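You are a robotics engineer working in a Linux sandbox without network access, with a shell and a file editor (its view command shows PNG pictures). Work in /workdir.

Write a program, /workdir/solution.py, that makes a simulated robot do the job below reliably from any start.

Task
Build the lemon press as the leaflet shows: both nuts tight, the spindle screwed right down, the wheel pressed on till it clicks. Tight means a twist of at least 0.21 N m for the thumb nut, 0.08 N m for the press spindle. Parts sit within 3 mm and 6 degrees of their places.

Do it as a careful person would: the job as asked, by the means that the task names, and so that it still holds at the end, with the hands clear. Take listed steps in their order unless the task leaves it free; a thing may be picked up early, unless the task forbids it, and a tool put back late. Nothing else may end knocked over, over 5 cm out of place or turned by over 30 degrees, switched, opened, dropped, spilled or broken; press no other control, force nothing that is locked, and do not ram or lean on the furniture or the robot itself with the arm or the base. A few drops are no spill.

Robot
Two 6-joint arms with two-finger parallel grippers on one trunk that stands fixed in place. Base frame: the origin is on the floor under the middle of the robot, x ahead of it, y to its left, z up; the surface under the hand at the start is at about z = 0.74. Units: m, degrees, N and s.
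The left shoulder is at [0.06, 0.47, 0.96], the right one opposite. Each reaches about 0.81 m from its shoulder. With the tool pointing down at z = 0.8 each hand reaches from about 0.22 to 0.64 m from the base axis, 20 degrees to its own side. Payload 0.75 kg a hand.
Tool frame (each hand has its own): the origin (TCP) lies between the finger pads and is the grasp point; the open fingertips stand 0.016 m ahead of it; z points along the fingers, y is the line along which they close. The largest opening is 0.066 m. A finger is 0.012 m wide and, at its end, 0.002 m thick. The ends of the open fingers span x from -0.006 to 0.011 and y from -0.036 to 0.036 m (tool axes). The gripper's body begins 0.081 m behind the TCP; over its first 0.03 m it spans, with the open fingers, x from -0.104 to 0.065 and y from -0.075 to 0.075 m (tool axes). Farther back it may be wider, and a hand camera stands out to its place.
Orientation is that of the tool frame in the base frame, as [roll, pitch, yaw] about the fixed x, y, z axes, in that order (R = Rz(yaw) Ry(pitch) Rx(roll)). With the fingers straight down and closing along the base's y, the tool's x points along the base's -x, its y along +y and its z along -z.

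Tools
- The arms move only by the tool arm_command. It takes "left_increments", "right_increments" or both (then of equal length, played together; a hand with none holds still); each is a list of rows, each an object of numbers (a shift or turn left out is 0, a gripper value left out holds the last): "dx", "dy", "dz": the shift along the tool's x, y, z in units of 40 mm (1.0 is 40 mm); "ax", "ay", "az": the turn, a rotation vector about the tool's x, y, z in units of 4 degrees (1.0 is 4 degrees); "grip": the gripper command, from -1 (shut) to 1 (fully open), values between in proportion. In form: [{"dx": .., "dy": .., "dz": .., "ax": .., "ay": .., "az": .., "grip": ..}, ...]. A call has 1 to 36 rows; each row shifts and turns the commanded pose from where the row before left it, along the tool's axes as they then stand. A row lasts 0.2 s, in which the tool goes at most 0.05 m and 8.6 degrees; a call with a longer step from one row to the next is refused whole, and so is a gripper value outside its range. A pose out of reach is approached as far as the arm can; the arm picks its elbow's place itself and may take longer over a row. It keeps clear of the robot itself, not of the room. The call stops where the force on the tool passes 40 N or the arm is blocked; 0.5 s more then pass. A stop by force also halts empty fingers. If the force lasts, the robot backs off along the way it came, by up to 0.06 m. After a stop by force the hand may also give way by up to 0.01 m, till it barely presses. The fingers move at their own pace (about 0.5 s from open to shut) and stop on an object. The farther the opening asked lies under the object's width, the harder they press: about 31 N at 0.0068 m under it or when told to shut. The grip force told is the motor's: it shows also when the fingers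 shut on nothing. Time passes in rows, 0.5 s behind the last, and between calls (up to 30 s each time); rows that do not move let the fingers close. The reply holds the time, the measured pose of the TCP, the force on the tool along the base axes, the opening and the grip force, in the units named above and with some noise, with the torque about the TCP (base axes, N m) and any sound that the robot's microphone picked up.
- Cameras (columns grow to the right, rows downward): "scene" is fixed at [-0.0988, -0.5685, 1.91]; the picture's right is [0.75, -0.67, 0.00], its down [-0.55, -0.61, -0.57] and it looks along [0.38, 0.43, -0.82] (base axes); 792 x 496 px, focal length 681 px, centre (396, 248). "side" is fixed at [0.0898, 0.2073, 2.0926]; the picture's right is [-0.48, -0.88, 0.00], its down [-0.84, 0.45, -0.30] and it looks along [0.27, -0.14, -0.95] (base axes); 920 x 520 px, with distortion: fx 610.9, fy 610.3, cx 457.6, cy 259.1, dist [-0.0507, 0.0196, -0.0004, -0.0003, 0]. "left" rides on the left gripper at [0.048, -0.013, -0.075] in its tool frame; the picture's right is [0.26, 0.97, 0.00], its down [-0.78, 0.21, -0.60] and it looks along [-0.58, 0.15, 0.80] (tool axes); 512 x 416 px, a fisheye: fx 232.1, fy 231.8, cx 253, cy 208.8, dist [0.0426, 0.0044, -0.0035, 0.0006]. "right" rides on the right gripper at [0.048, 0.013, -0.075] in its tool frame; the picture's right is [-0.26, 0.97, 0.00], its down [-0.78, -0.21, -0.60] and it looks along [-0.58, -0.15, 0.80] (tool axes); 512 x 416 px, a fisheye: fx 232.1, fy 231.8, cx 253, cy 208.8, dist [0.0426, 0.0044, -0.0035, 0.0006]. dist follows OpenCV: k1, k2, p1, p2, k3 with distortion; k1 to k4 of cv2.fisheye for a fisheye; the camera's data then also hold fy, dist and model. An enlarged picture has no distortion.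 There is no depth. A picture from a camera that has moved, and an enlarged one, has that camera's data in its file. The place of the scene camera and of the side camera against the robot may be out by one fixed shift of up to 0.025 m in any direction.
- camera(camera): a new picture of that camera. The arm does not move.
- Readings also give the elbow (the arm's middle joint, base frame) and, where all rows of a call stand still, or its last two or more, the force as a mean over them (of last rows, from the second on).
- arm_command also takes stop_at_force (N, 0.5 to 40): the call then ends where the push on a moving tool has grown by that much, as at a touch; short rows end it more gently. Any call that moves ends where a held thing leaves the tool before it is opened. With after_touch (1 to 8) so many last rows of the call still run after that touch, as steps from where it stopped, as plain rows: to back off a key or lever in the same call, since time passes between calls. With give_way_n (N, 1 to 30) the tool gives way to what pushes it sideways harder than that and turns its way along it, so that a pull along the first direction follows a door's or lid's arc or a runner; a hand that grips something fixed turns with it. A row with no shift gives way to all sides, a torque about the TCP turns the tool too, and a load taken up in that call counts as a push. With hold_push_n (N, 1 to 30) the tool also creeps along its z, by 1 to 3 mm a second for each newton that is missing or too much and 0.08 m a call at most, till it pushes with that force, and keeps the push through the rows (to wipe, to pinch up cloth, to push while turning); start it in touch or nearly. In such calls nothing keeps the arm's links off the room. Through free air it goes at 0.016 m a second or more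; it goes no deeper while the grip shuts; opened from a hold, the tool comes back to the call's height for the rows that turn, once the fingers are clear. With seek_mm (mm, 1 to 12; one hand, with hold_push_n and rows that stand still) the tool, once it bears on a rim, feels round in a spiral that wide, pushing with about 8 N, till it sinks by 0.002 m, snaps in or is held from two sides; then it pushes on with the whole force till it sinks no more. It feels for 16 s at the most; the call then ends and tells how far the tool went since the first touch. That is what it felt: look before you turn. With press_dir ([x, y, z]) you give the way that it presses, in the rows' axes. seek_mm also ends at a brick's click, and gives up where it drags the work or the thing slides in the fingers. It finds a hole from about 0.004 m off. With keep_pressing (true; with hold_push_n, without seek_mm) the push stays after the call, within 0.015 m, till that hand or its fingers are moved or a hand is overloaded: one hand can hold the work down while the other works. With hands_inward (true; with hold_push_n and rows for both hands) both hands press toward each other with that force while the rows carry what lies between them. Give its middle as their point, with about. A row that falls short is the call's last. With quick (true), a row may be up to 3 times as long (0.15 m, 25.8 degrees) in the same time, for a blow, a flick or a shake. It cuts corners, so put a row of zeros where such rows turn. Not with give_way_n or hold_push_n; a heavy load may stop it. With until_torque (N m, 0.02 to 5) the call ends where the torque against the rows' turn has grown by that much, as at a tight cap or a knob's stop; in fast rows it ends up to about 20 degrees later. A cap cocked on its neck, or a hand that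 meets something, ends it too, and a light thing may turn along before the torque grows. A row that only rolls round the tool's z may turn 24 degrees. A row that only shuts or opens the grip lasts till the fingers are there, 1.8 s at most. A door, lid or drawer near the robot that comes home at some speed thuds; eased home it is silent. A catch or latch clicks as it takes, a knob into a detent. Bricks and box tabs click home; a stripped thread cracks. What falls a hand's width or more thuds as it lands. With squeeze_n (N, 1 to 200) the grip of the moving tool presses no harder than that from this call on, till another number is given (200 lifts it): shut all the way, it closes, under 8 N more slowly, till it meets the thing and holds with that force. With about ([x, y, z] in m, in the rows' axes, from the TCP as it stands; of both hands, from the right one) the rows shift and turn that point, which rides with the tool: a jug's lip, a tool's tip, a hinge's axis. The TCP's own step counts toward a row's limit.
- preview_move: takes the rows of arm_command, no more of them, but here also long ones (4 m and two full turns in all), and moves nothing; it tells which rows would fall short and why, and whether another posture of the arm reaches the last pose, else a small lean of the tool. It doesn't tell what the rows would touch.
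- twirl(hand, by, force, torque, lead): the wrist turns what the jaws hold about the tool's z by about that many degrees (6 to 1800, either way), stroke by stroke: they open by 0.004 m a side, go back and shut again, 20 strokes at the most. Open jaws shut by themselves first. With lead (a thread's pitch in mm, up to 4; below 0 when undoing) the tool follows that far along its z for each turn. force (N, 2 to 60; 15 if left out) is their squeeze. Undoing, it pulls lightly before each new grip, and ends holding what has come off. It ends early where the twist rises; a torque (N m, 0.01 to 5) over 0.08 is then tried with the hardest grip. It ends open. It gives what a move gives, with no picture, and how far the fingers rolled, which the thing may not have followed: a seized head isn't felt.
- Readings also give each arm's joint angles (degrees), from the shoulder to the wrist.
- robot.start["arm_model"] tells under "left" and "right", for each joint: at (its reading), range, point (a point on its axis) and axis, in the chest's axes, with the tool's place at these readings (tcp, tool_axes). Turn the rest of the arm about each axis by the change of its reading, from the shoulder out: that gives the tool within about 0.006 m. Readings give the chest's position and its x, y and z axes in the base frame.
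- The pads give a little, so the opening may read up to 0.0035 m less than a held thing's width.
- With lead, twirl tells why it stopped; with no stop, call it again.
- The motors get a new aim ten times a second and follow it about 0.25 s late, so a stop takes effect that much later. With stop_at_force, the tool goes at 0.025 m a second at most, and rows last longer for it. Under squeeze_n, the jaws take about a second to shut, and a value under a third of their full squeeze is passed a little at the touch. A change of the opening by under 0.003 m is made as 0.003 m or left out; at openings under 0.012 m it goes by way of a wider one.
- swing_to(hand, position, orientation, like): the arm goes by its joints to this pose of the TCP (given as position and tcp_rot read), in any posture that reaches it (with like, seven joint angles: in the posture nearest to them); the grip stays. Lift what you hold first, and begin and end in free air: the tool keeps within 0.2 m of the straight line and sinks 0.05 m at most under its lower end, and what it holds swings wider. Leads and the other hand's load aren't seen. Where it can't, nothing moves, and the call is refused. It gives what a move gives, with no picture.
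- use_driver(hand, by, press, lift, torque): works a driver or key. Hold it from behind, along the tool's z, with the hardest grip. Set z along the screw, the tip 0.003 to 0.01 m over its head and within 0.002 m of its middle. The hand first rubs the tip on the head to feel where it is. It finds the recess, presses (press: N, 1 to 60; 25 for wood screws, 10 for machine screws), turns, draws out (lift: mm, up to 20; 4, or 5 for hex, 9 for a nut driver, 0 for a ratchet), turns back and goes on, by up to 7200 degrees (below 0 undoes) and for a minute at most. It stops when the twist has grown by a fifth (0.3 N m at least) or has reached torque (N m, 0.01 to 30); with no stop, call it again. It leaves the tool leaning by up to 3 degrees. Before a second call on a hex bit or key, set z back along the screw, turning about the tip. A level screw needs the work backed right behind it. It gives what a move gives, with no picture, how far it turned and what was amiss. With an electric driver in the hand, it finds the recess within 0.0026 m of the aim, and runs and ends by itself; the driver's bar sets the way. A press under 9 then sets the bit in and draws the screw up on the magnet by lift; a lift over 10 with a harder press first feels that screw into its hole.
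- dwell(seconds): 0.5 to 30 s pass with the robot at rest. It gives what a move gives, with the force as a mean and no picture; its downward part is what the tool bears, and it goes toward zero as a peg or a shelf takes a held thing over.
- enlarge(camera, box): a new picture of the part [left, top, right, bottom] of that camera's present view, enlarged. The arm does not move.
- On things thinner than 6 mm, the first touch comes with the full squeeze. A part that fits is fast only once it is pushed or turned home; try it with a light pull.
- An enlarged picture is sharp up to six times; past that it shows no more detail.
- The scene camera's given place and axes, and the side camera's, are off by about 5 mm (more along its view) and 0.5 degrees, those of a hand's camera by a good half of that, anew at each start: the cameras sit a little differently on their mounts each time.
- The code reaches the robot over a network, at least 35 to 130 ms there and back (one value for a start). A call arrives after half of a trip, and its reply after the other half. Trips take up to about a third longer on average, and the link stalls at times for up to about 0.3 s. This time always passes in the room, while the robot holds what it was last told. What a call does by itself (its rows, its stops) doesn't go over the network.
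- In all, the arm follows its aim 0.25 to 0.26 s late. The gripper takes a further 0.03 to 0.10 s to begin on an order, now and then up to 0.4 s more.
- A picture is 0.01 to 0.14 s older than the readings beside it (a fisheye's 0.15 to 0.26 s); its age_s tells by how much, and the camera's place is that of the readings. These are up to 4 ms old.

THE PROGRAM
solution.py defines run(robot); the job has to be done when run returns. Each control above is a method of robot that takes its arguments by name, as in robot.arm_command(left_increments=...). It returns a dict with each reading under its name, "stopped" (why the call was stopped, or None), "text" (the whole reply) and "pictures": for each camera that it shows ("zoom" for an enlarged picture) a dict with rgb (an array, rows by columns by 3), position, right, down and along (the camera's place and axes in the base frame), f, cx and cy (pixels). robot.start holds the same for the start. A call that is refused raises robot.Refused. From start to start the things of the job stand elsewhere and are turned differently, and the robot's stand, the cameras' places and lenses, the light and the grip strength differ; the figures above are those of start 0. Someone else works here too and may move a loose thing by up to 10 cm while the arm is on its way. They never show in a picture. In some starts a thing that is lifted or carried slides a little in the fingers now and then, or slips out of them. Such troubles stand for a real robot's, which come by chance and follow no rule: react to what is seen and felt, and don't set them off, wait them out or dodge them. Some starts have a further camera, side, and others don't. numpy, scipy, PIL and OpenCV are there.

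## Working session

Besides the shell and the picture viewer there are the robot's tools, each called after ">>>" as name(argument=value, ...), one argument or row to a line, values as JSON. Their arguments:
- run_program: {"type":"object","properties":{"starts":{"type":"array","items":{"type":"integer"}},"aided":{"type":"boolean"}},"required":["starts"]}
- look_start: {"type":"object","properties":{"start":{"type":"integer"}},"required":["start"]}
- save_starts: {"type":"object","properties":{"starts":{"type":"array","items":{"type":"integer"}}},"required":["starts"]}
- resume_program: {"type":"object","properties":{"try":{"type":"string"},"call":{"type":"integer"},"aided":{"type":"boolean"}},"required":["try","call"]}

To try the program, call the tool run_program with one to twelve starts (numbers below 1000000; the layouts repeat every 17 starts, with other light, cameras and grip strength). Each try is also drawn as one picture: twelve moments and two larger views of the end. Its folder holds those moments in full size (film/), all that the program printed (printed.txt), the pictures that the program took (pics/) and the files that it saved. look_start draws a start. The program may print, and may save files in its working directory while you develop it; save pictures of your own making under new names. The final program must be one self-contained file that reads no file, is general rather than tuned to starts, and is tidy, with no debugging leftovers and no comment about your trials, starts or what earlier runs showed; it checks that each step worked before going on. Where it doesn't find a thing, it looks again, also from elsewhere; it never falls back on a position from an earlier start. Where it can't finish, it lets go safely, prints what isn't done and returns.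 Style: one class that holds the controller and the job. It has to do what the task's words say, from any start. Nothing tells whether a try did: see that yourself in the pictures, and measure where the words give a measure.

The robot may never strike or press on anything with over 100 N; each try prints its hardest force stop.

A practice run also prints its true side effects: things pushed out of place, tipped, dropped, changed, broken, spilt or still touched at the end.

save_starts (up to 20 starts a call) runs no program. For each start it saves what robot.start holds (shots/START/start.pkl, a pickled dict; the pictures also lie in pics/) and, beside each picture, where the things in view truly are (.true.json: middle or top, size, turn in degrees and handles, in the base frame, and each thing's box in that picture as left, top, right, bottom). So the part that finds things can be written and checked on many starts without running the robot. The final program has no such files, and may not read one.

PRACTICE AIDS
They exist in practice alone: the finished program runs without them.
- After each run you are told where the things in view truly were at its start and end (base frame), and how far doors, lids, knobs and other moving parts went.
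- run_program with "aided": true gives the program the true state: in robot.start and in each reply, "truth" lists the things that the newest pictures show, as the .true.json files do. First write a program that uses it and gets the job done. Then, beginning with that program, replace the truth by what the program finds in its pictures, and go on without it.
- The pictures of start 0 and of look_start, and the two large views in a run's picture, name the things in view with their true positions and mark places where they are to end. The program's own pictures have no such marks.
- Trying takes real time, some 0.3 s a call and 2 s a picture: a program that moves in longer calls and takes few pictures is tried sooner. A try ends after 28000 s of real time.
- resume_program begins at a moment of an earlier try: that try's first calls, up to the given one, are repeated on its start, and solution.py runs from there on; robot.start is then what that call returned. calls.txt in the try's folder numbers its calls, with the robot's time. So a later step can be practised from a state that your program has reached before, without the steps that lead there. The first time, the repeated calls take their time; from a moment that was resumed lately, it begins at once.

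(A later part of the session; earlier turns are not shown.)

View /workdir/v/a.png

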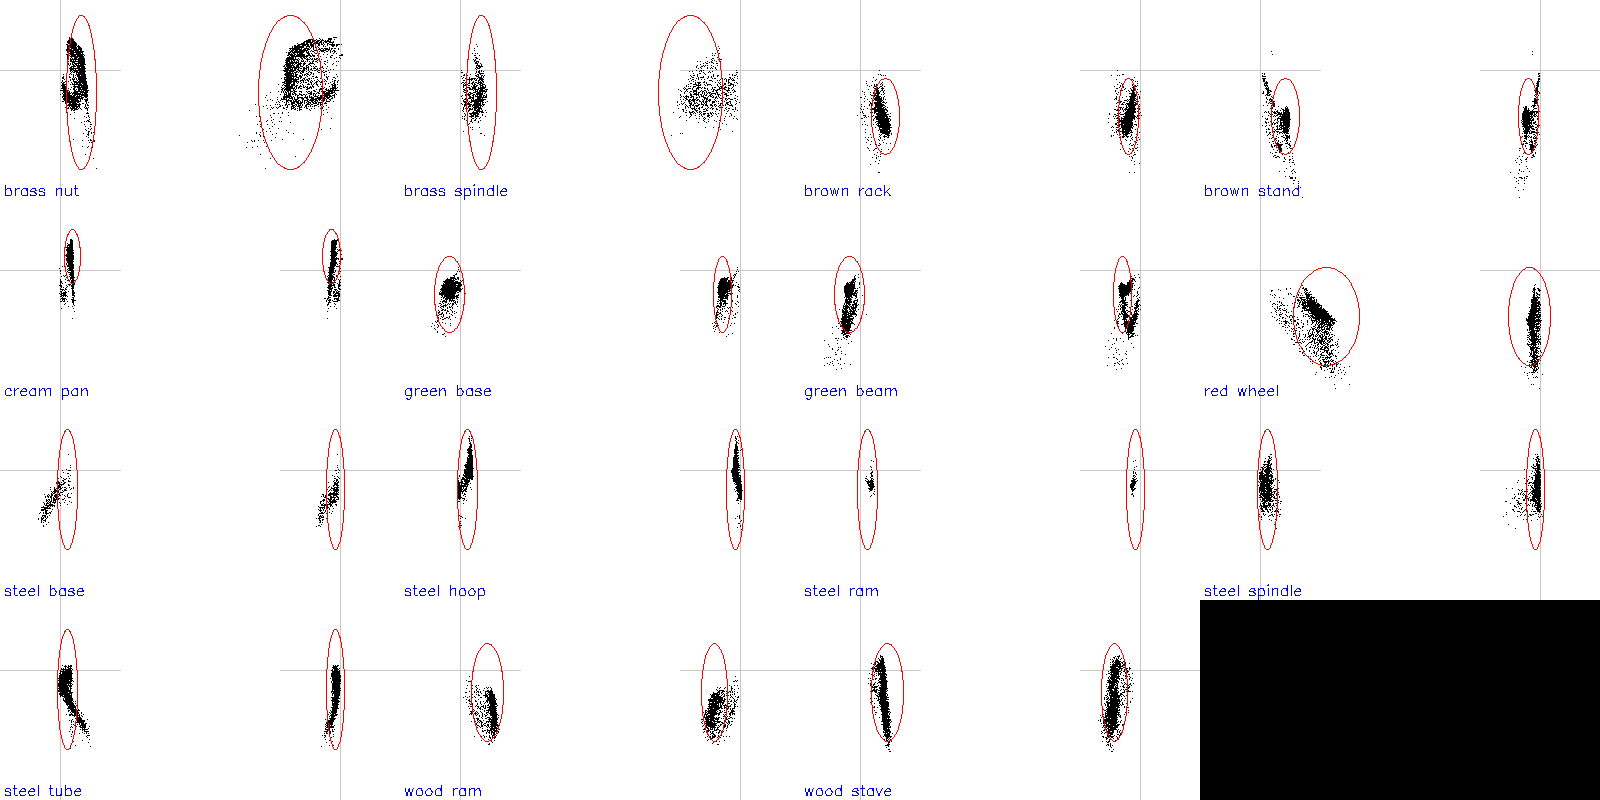

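```bash
cd /workdir && wc -l src/*.py && cat cfg.py && cat build.py
```

```text
   148 src/10_geometry.py
   299 src/20_shapes.py
    45 src/25_grasps.py
   156 src/30_belief.py
   189 src/40_vision.py
   180 src/45_find.py
   135 src/50_motion.py
   182 src/55_plan.py
   265 src/60_handling.py
    75 src/65_screw.py
   246 src/70_job.py
  1920 total
RESUME=None
STEPS='survey draw_base_near fit_pan draw_base_near fit_staves fit_hoop fit_ram fit_tubes fit_beam fit_nuts fit_spindle fit_wheel stand_down'.split()
import glob,sys
def core(): return ''.join(open(f).read() for f in sorted(glob.glob('/workdir/src/*.py')))
if __name__=='__main__':
    s=core(); open('/workdir/core.py','w').write(s)
    if len(sys.argv)>1: open('/workdir/solution.py','w').write(s+''.join('\n\n'+open(f).read() for f in sys.argv[1:] if f!='final'))
```

```bash
cd /workdir && cat src/10_geometry.py src/20_shapes.py src/25_grasps.py
```

```text
"""Builds the lemon press with two arms.

Lengths are in millimetres and angles in degrees. A pose is a 4 x 4 matrix; a twist is a shift followed by a
rotation vector. The poses of all things and the arms' calibration form one Kalman filter, which is fed by
fitting the edges of each thing's shape to the cameras' pictures.
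"""
import itertools
from types import SimpleNamespace as Record

import cv2
import numpy as np
from scipy.ndimage import binary_erosion
from scipy.spatial import ConvexHull, cKDTree
from scipy.spatial.transform import Rotation

TABLE = 740.0
RADIAN = np.pi / 180
UP = np.array([0.0, 0.0, 1.0])


# ---------------------------------------------------------------------------------------------------- geometry

def shift(x=0.0, y=0.0, z=0.0):
    pose = np.eye(4)
    pose[:3, 3] = x, y, z
    return pose


def turn(axis, angle):
    i, j = {"x": (1, 2), "y": (2, 0), "z": (0, 1)}[axis]
    pose = np.eye(4)
    pose[i, i] = pose[j, j] = np.cos(angle * RADIAN)
    pose[j, i] = np.sin(angle * RADIAN)
    pose[i, j] = -pose[j, i]
    return pose


def on_table(x, y, yaw=0.0):
    return shift(x, y, TABLE) @ turn("z", yaw)


def yaw_of(pose):
    return np.arctan2(pose[1, 0], pose[0, 0]) / RADIAN


def angle_between(a, b):
    return np.arctan2(length(np.cross(a, b)), np.dot(a, b)) / RADIAN


def length(vectors):
    return np.linalg.norm(vectors, axis=-1)


def unit(vectors):
    return vectors / (length(vectors)[..., None] + 1e-12)


def spread_out(points, count):
    """The indices of that many points which lie far from each other."""
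    picks, distance = [0], length(points - points[0])
    while len(picks) < min(count, len(points)):
        picks.append(int(distance.argmax()))
        distance = np.minimum(distance, length(points - points[picks[-1]]))
    return picks


def place_points(pose, points):
    return points @ pose[:3, :3].T + pose[:3, 3]


def invert(pose):
    inverse = np.eye(4)
    inverse[:3, :3] = pose[:3, :3].T
    inverse[:3, 3] = -pose[:3, 3] @ pose[:3, :3]
    return inverse


def pose_of(twist):
    pose = shift(*twist[:3])
    pose[:3, :3] = cv2.Rodrigues(np.asarray(twist[3:], float) * RADIAN)[0]
    return pose


def twist_between(start, end):
    step = invert(start) @ end
    return np.r_[step[:3, 3], Rotation.from_matrix(step[:3, :3]).as_rotvec() / RADIAN]


def adjoint(pose):
    """The matrix that carries a twist from the pose's own axes to the axes in which the pose is given."""
    matrix = np.zeros((6, 6))
    matrix[:3, :3] = matrix[3:, 3:] = pose[:3, :3]
    matrix[:3, 3:] = np.cross(pose[:3, 3], pose[:3, :3].T).T * RADIAN
    return matrix


# -------------------------------------------------------------------------------------------------- kinematics

SHOULDER = {"left": np.array([60.0, 470.0, 960.0]), "right": np.array([60.0, -470.0, 960.0])}
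JOINT_SIGNS = {"left": np.array([-1, 1, 1, -1, 1, -1]), "right": np.ones(6)}
JOINT_AXES = "zyyxyx"
LOWEST_JOINTS, HIGHEST_JOINTS = np.array([-160, -90, 23, -140, 14, -168]), np.array([160, 67, 165, 140, 121, 168])
ELBOW_OFFSET, UPPER_ARM, FOREARM, WRIST_TO_TOOL = 59.55, 300.0, 300.0, 200.3
LINKS = [np.eye(4), np.eye(4), shift(ELBOW_OFFSET, 0, UPPER_ARM) @ turn("y", -90), shift(FOREARM), np.eye(4), np.eye(4)]
FLANGE = shift(WRIST_TO_TOOL) @ turn("y", 90)


def link_poses(side, joints):
    """The poses of the six links, from the waist outward, and last that of the tool."""
    poses = [shift(*SHOULDER[side])]
    for link, axis, angle in zip(LINKS, JOINT_AXES, joints * JOINT_SIGNS[side]):
        poses.append(poses[-1] @ link @ turn(axis, angle))
    return poses[1:] + [poses[-1] @ FLANGE]


def tool_pose(side, joints):
    return link_poses(side, joints)[-1]


def joint_twists(side, joints):
    """The twist in the base frame for one degree of each joint, as columns."""
    poses = link_poses(side, joints)
    axes = np.array([pose[:3, "xyz".index(axis)] for pose, axis in zip(poses, JOINT_AXES)]) * JOINT_SIGNS[side][:, None]
    return np.vstack([np.cross([pose[:3, 3] for pose in poses[:6]], axes).T * RADIAN, axes.T])


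def solve_joints(side, pose):
    """The joint angles with the elbow up for a pose of the tool, or None if it is out of reach."""
    wrist = pose[:3, 3] - WRIST_TO_TOOL * pose[:3, 2] - SHOULDER[side]
    upper, crook = np.hypot(ELBOW_OFFSET, UPPER_ARM), np.arctan2(ELBOW_OFFSET, UPPER_ARM)
    cosine = (wrist @ wrist - upper ** 2 - FOREARM ** 2) / (2 * upper * FOREARM)
    if abs(cosine) > 1:
        return None
    bend = np.arccos(cosine)
    rise = np.arctan2(wrist[2], np.hypot(*wrist[:2])) + np.arctan2(FOREARM * np.sin(bend), upper + FOREARM * cosine)
    waist, shoulder, elbow = np.array([np.arctan2(wrist[1], wrist[0]), np.pi / 2 - crook - rise, bend + crook]) / RADIAN
    hand = (turn("z", waist) @ turn("y", shoulder + elbow - 90)).T @ pose @ turn("y", -90)
    wrist_angles = np.arctan2([hand[1, 0], np.hypot(hand[1, 0], hand[2, 0]), hand[0, 1]],
                              [-hand[2, 0], hand[0, 0], hand[0, 2]])
    return np.r_[waist, shoulder, elbow, wrist_angles / RADIAN] * JOINT_SIGNS[side]


def leaning(side, point, tilt=0.0, twist=0.0):
    """A tool pose whose fingers point down and, by the tilt, away from the shoulder."""
    outward = np.asarray(point) - SHOULDER[side]
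    return shift(*point) @ turn("z", np.arctan2(outward[1], outward[0]) / RADIAN) @ turn("y", 180 - tilt) @ turn("z", twist)


# ------------------------------------------------------------------------------------------------------ shapes
# A shape has sharp edges (points with tangents), upright cylinders whose outline depends on the view, convex
# solids that hide what lies behind them, and a skin of coloured surface points.

PLATE_TOP, ROD_OFFSET, ROD_TOP = 11.8, 93.0, 137.0
PAN_FLOOR, BOSS_TOP, POCKET_RADIUS = 3.0, 15.0, 40.1
STAVE_LENGTH, TUBE_LENGTH, BEAM_HEIGHT, NUT_HEIGHT, HOOP_HEIGHT, RAM_HEIGHT = 64.0, 92.0, 20.0, 12.0, 15.0, 68.0
THREAD_LENGTH, COLLAR_HEIGHT, STUB_TOP, WHEEL_HEIGHT = 46.0, 14.0, 26.0, 25.0
TIP_X, TIP_Z, FINGER_SLOPE, WIDEST = 3.5, 15.1, 0.104, 66.0
MOST_FACES = 18


def new_shape():
    return Record(points=[], tangents=[], cylinders=[], solids=[])


def circle(radius, centre=(0, 0), corners=72):
    angles = (np.arange(corners) + 0.5) * 2 * np.pi / corners
    return np.c_[np.cos(angles), np.sin(angles)] * radius + centre


def rectangle(half_x, half_y, centre=(0, 0), rounding=0.0, corners=24):
    arcs = circle(1.0, corners=corners if rounding else 4)
    return np.sign(arcs) * [half_x - rounding, half_y - rounding] + arcs * rounding + centre


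def turned(outline, angle):
    return np.asarray(outline, float) @ turn("z", angle)[:2, :2].T


def at_height(outline, z):
    return np.c_[outline, np.full(len(outline), z)]


def add_edge(shape, corners, spacing):
    """Samples a chain of straight lines evenly."""
    corners = np.asarray(corners, float)
    steps = np.diff(corners, axis=0)
    along = np.r_[0, np.cumsum(length(steps))]
    count = max(1, round(along[-1] / spacing))
    marks = (np.arange(count) + 0.5) * along[-1] / count
    piece = np.searchsorted(along, marks) - 1
    shape.tangents.append(unit(steps[piece]))
    shape.points.append(corners[piece] + unit(steps[piece]) * (marks - along[piece])[:, None])


def add_rim(shape, outline, z, spacing):
    add_edge(shape, at_height(np.vstack([outline, outline[:1]]), z), spacing)


def add_uprights(shape, outline, bottom, top, spacing):
    for x, y in outline:
        add_edge(shape, [(x, y, bottom), (x, y, top)], spacing)


def add_prism(shape, outline, bottom, top, colour):
    shape.solids.append((np.vstack([at_height(outline, bottom), at_height(outline, top)]), colour))


def add_cylinder(shape, radius, bottom, top, colour, centre=(0, 0), spacing=None):
    add_prism(shape, circle(radius, centre, 16), bottom, top, colour)
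    if spacing:
        for z in np.arange(bottom + spacing / 2, top, spacing):
            shape.cylinders.append((*centre, z, radius))


def add_ring(shape, inner, outer, bottom, top, colour, pieces=16):
    inside, outside = circle(inner / np.cos(np.pi / pieces), corners=pieces), circle(outer, corners=pieces)
    for k in range(pieces):
        add_prism(shape, [inside[k - 1], outside[k - 1], outside[k], inside[k]], bottom, top, colour)


def depth_in(planes, points):
    """How far each point lies inside each solid (points by solids); negative outside."""
    heights = points @ planes[..., :3].reshape(-1, 3).T + planes[..., 3].ravel()
    return -heights.reshape(len(points), *planes.shape[:2]).max(axis=2)


def finish(shape, spacing=4.0):
    """Turns the lists into arrays, the solids into their faces' planes, and samples the skin."""
    shape.points, shape.tangents = (np.vstack(rows + [np.zeros((0, 3))]) for rows in (shape.points, shape.tangents))
    shape.cylinders = np.reshape(shape.cylinders, (-1, 4))
    planes, skin, colours = [], [], []
    for corners, colour in shape.solids:
        hull = ConvexHull(corners)
        faces = np.unique(hull.equations.round(4) + 0.0, axis=0)
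        planes.append(np.resize(faces, (MOST_FACES, 4)))
        for face in faces:
            flat = corners[np.abs(corners @ face[:3] + face[3]) < 0.05]
            middle = flat.mean(axis=0)
            axes = np.linalg.svd(flat - middle)[2][:2]
            reach = np.abs((flat - middle) @ axes.T).max(axis=0)
            ticks = [((np.arange(n) + 0.5) / n * 2 - 1) * r for r, n in zip(reach, np.ceil(2 * reach / spacing))]
            grid = middle + np.array(list(itertools.product(*ticks))) @ axes
            grid = grid[depth_in(faces[None], grid)[:, 0] > -0.1]
            skin.append(np.c_[grid, np.tile(face[:3], (len(grid), 1))])
            colours += [colour] * len(grid)
    shape.planes, skin = np.array(planes), np.vstack(skin)
    outer = depth_in(shape.planes, skin[:, :3] + 0.3 * skin[:, 3:]).max(axis=1) < 0
    shape.skin, shape.normals, shape.colours = skin[outer, :3], skin[outer, 3:], np.array(colours)[outer]
    shape.corners = np.vstack([corners for corners, _ in shape.solids])
    shape.middle = (shape.corners.min(axis=0) + shape.corners.max(axis=0)) / 2
    shape.half = shape.corners.max(axis=0) - shape.middle
    shape.radius = length(shape.corners - shape.middle).max()
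    return shape


def base_shape():
    shape = new_shape()
    add_rim(shape, rectangle(114.5, 82.5, rounding=11.6), 11.5, 8)
    add_rim(shape, rectangle(115, 83, rounding=12), 1.0, 12)
    add_prism(shape, rectangle(115, 83, rounding=12, corners=12), 0, 11.5, "green")
    for peg in np.vstack([rectangle(45, 74.5), rectangle(74.5, 45)]):
        add_cylinder(shape, 3.8, 11.5, 16.5, "green", peg, 2.5)
        add_rim(shape, circle(3.8, peg), 12, 4)
    for x in (-ROD_OFFSET, ROD_OFFSET):
        add_cylinder(shape, 3.95, 11.5, ROD_TOP - 1, "steel", (x, 0), 5)
        add_rim(shape, circle(3, (x, 0)), ROD_TOP, 2)
    return finish(shape)


def pan_shape():
    shape = new_shape()
    add_rim(shape, rectangle(69.7, 69.7, rounding=9.7), 19.5, 7)
    add_rim(shape, rectangle(70, 70, rounding=10), 0.7, 10)
    add_rim(shape, rectangle(67.7, 67.7, rounding=7.7), 19.5, 10)
    add_prism(shape, rectangle(70, 70, rounding=10, corners=12), 0, PAN_FLOOR, "cream")
    add_cylinder(shape, 35, 0, BOSS_TOP, "cream")
    for angle in range(0, 360, 90):
        add_prism(shape, turned(rectangle(1.2, 63, (68.8, 0)), angle), 0, 19.7, "cream")
    add_prism(shape, rectangle(11.9, 13, (0, -83)), 0, PAN_FLOOR, "cream")
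    for side in (-1, 1):
        add_prism(shape, rectangle(1.25, 13, (side * 10.65, -83)), 0, 15, "cream")
        add_edge(shape, [(side * 11.9, -72, 15), (side * 11.9, -96, 15)], 4)
    add_edge(shape, [(-11.9, -72, 0.3), (-11.9, -96, 0.3), (11.9, -96, 0.3), (11.9, -72, 0.3)], 4)
    for angle in range(90, 450, 36):
        wall = turned(rectangle(1.2, 7.8, (46.4, 0)), angle)
        wedge = np.vstack([turned([(35.3, 9.6), (44.7, 9.6)], angle), turned([(44.7, -9.6), (35.3, -9.6)], angle + 36)])
        for outline in (wall, wedge):
            add_prism(shape, outline, 0, BOSS_TOP, "cream")
            add_rim(shape, outline, BOSS_TOP, 4)
        add_edge(shape, at_height(turned([(35, -7.5), (35, 7.5)], angle), BOSS_TOP), 4)
    return finish(shape)


def rack_shape():
    shape = new_shape()
    outline = rectangle(90, 45)
    add_rim(shape, outline, 19, 6)
    add_rim(shape, outline, 0, 8)
    add_uprights(shape, outline, 1, 18, 6)
    add_prism(shape, outline, 0, 19, "brown")
    for slot in RACK_SLOTS:
        add_rim(shape, rectangle(10.25, 5.9, slot[:2, 3]), 19, 8)
    return finish(shape)


def stave_shape():
    shape = new_shape()
    add_uprights(shape, rectangle(8.8, 4.3), 3, STAVE_LENGTH - 3, 4)
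    for z, end in ((2.3, 0.0), (STAVE_LENGTH - 2.3, STAVE_LENGTH)):
        add_rim(shape, rectangle(8.9, 4.4), z, 2)
        add_rim(shape, rectangle(7.5, 3.0), end, 2)
    shape.solids.append((np.vstack([at_height(rectangle(8.8, 4.3), z) for z in (2.3, STAVE_LENGTH - 2.3)]
                                   + [at_height(rectangle(7.5, 3.0), z) for z in (0, STAVE_LENGTH)]), "wood"))
    return finish(shape, 3)


def hoop_shape():
    shape = new_shape()
    for radius, z in ((49.2, HOOP_HEIGHT), (37.3, HOOP_HEIGHT), (37.3, 12), (49.3, 0), (46.7, 0)):
        add_rim(shape, circle(radius), z, 5)
    add_ring(shape, 37.3, 49.3, 12, HOOP_HEIGHT, "steel", 24)
    add_ring(shape, 46.7, 49.3, 0, 12, "steel", 24)
    return finish(shape)


def ram_shape():
    shape = new_shape()
    add_rim(shape, circle(33.8), 13, 4)
    add_rim(shape, circle(34), 0.5, 4)
    add_rim(shape, circle(13.8), RAM_HEIGHT, 3)
    add_cylinder(shape, 34, 0, 13, "wood", spacing=4)
    add_cylinder(shape, 14, 13, RAM_HEIGHT - 3, "wood", spacing=4)
    add_cylinder(shape, 14, RAM_HEIGHT - 3, RAM_HEIGHT, "steel")
    return finish(shape)


def stand_shape():
    shape = new_shape()
    for outline, top in ((rectangle(52.5, 30, (5, 0)), 6), (rectangle(22.5, 30, (80, 0)), 24)):
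        add_rim(shape, outline, top, 5)
        add_prism(shape, outline, 0, top, "brown")
    add_rim(shape, rectangle(75, 30, (27.5, 0)), 0, 6)
    add_rim(shape, circle(7.5, (80, 0)), 24, 3)
    return finish(shape)


def tube_shape():
    shape = new_shape()
    add_cylinder(shape, 9, 0, TUBE_LENGTH, "steel", spacing=4)
    for radius, z in itertools.product((9, 4.4), (0, TUBE_LENGTH)):
        add_rim(shape, circle(radius), z, 2)
    return finish(shape)


def beam_shape():
    shape = new_shape()
    outline = rectangle(108, 15)
    add_prism(shape, outline, 0, BEAM_HEIGHT, "green")
    add_uprights(shape, outline, 1, BEAM_HEIGHT - 1, 4)
    for z in (0, BEAM_HEIGHT):
        add_rim(shape, outline, z, 4)
        for x, radius in ((-ROD_OFFSET, 4.6), (0, 6.6), (ROD_OFFSET, 4.6)):
            add_rim(shape, circle(radius, (x, 0)), z, 2)
    return finish(shape)


def nut_shape():
    shape = new_shape()
    add_cylinder(shape, 14.9, 1, NUT_HEIGHT - 1, "brass", spacing=2.5)
    add_cylinder(shape, 14, 0, NUT_HEIGHT, "brass")
    for z, rim in ((0, 1), (NUT_HEIGHT, NUT_HEIGHT - 1)):
        add_rim(shape, circle(4.3), z, 1.5)
        add_rim(shape, circle(14.7), rim, 2.5)
    return finish(shape)


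def spindle_shape():
    """Its origin lies under the collar, its z points to the stub."""
    shape = new_shape()
    add_cylinder(shape, 14, 0, COLLAR_HEIGHT, "brass", spacing=2)
    add_cylinder(shape, 5, COLLAR_HEIGHT, STUB_TOP, "steel", spacing=2)
    add_cylinder(shape, 5.7, 3 - THREAD_LENGTH, 0, "steel", spacing=2)
    add_cylinder(shape, 3.5, -THREAD_LENGTH, 0, "steel")
    for radius, z in ((13.8, 0.3), (13.8, COLLAR_HEIGHT - 0.3), (4.8, STUB_TOP - 0.2), (3.5, -THREAD_LENGTH)):
        add_rim(shape, circle(radius), z, 2)
    return finish(shape, 3)


def wheel_shape():
    shape = new_shape()
    add_cylinder(shape, 12, 0, WHEEL_HEIGHT, "red", spacing=2.5)
    add_rim(shape, circle(11.6), WHEEL_HEIGHT - 0.4, 2)
    add_ring(shape, 33.6, 41.4, 0.8, 9.2, "red")
    for radius, z in itertools.product((33.8, 41.2), (1, 9)):
        add_rim(shape, circle(radius), z, 4)
    return finish(shape)


def finger_shape(side):
    """A finger on the tool's positive or negative y, with the jaws shut."""
    def inner(x, z):
        return x, side * FINGER_SLOPE * (TIP_Z - z), z

    def outer(x, z):
        return x, side * min(1.6 + 0.455 * (TIP_Z - z), 27), z

    shape = new_shape()
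    blade = [(-1.45, TIP_Z), (8.5, TIP_Z), (18.6, -36), (-19.9, -36)]
    knuckle = [(18.6, -36), (28, -45), (29, -53), (22, -62), (-22, -62), (-27, -55), (-19.9, -36)]
    for outline in (blade, knuckle, rectangle(20, 7, (0, -68))):
        shape.solids.append((np.array([face(x, z) for x, z in outline for face in (inner, outer)]), "dark"))
    add_edge(shape, [outer(16.4, -25), outer(8.5, TIP_Z)], 1.5)
    add_edge(shape, [inner(*blade[3]), inner(*blade[0]), inner(*blade[1])], 1.5)
    return finish(shape)


def palm_shape(side):
    """The rail, the motor, the hand camera and the bracket behind the fingers."""
    shape = new_shape()
    for outline, front, back in ((rectangle(20, 75), -74, -101), (rectangle(32, 27, (-9, 0)), -89, -215),
                                 (rectangle(23, 13, (43, 13 * side)), -68, -93),
                                 (rectangle(40, 23, (-78, 0)), -95, -143)):
        add_prism(shape, outline, back, front, "dark")
    return finish(shape, 8)


RACK_SLOTS = [shift(34 * k, y, 5) for y in (-26, 26) for k in range(-2, 3)]
STAND_SLOTS = [shift(x, 0, 6) for x in (-27.5, 27.5)]

ROUND = ("hoop", "ram", "tube", "nut", "spindle", "wheel")

# The ways in which each thing can rest on the table, each with the turn after which it looks the same.
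UPRIGHT = np.eye(4)
RESTINGS = {"base": [(turn("z", -180), 180)], "pan": [(UPRIGHT, 360)], "rack": [(UPRIGHT, 180)], "stand": [(UPRIGHT, 360)],
            "hoop": [(UPRIGHT, 0)], "nut": [(UPRIGHT, 0)], "wheel": [(UPRIGHT, 0)], "beam": [(UPRIGHT, 180)],
            "ram": [(UPRIGHT, 0), (shift(z=36.4) @ turn("y", 110), 360)],
            "spindle": [(shift(z=13.8) @ turn("y", 80.5), 360)],
            "stave": [(UPRIGHT, 180), (shift(0, 32, 4.4) @ turn("x", 90), 180), (shift(-32, 0, 8.9) @ turn("y", 90), 180)],
            "tube": [(UPRIGHT, 0), (shift(-46, 0, 9) @ turn("y", 90), 180)]}

# Mean and spread of log(red / green), log(blue / green) and log(green), each less that of the table.
COLOURS = {"table": ((0, 0, -0.05), (0.04, 0.04, 0.3)), "green": ((-0.17, -0.29, -0.45), (0.13, 0.08, 0.35)),
           "brown": ((0.42, -0.2, -0.85), (0.12, 0.09, 0.35)), "wood": ((0.46, -0.42, -0.4), (0.14, 0.11, 0.45)),
           "cream": ((0.2, -0.14, 0.25), (0.07, 0.08, 0.25)), "steel": ((0.13, -0.08, -0.35), (0.09, 0.075, 0.55)),
           "brass": ((0.35, -0.82, -0.4), (0.13, 0.27, 0.7)), "red": ((1.1, -0.17, -0.85), (0.28, 0.18, 0.45))}



# ------------------------------------------------------------------------------------------------------ grasps

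ALL_ROUND, LEANS = range(0, 360, 15), range(-45, 46, 15)


def pinches(point, azimuths, tilts, width, bite, gap=7.0, use="carry", cost=0.0, frame=UPRIGHT):
    """Grasps of a point in a thing's axes. The jaws close across the azimuth, the fingers lean about that line
    by the tilt, and their tips reach past the point by the bite. A thing to be twirled lies on the tool's axis."""
    back = shift(0 if use == "twirl" else -3, 0, bite - TIP_Z)
    return [Record(pose=frame @ shift(*point) @ turn("z", azimuth) @ turn("y", 180 - tilt) @ back,
                   width=width, opening=width + 2 * gap, use=use, cost=cost) for azimuth in azimuths for tilt in tilts]


def wall_pinches(point, azimuths, tilts, width, bite, cost=0.0):
    """Grasps of a wall that runs round a thing's z, at a point turned by each azimuth."""
    return [grasp for azimuth in azimuths for grasp in
            pinches(place_points(turn("z", azimuth), np.array(point)), (azimuth, azimuth + 180), tilts, width, bite, cost=cost)]


GRASPS = {
    "base": [grasp for x in (-ROD_OFFSET, ROD_OFFSET) for grasp in pinches((x, 0, 58), ALL_ROUND, LEANS, 8, 11, 9)],
    "pan": (wall_pinches((0, 68.8, 12), (-90, 0, 90), LEANS, 2.5, 5)
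            + [grasp for x in (-35, 35) for grasp in wall_pinches((x, 68.8, 12), (0, 90, 180, 270), LEANS, 2.5, 5, 1.0)]),
    "stave": [grasp for z in (8, STAVE_LENGTH - 8) for grasp in
              pinches((0, 0, z), (0, 180), ALL_ROUND, 9, 7) + pinches((0, 0, z), (90, 270), ALL_ROUND, 18, 2.5, use="shift")],
    "hoop": wall_pinches((0, 43.3, HOOP_HEIGHT - 1.5), ALL_ROUND, (-15, 0, 15), 12, 5.5),
    "ram": pinches((0, 0, RAM_HEIGHT - 12), ALL_ROUND, ALL_ROUND, 28, 7, 6),
    "tube": [grasp for z in (12, TUBE_LENGTH - 12) for grasp in pinches((0, 0, z), ALL_ROUND, ALL_ROUND, 18, 7)],
    "beam": pinches((0, 0, 12), (0, 180), LEANS, 30, 6),
    "nut": pinches((0, 0, 6), ALL_ROUND, [0], 30, 3.5, use="twirl") + pinches((0, 0, 7.5), ALL_ROUND, LEANS, 30, 2, use="shift"),
    "spindle": (pinches((0, 0, 7), ALL_ROUND, [0], 28, 4.5, use="twirl")
                + pinches((0, 0, -22), ALL_ROUND, (-80, -90, -105), 12, 5.5, 6, use="offer")
                + pinches((0, 0, 7), ALL_ROUND, ALL_ROUND, 28, 4, 5, use="shift")
                + pinches((0, 7, 0), (0, 180), ALL_ROUND, 14, -7.2, 5, use="shift", cost=0.5, frame=turn("x", 90))),
    "wheel": pinches((0, 0, 19), ALL_ROUND, LEANS, 24, 5.5),
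}

# The poses, in a thing's own axes, in which it looks and serves the same.
SPINS = [turn("z", angle) for angle in ALL_ROUND]
HALF_TURNS = [turn("z", 0), turn("z", 180)]
ALIKE = {"pan": [UPRIGHT], "hoop": SPINS, "ram": SPINS, "beam": HALF_TURNS, "nut": SPINS, "spindle": SPINS, "wheel": SPINS,
         "stave": HALF_TURNS + [pose @ shift(z=STAVE_LENGTH) @ turn("y", 180) for pose in HALF_TURNS],
         "tube": SPINS + [pose @ shift(z=TUBE_LENGTH) @ turn("y", 180) for pose in SPINS]}
```

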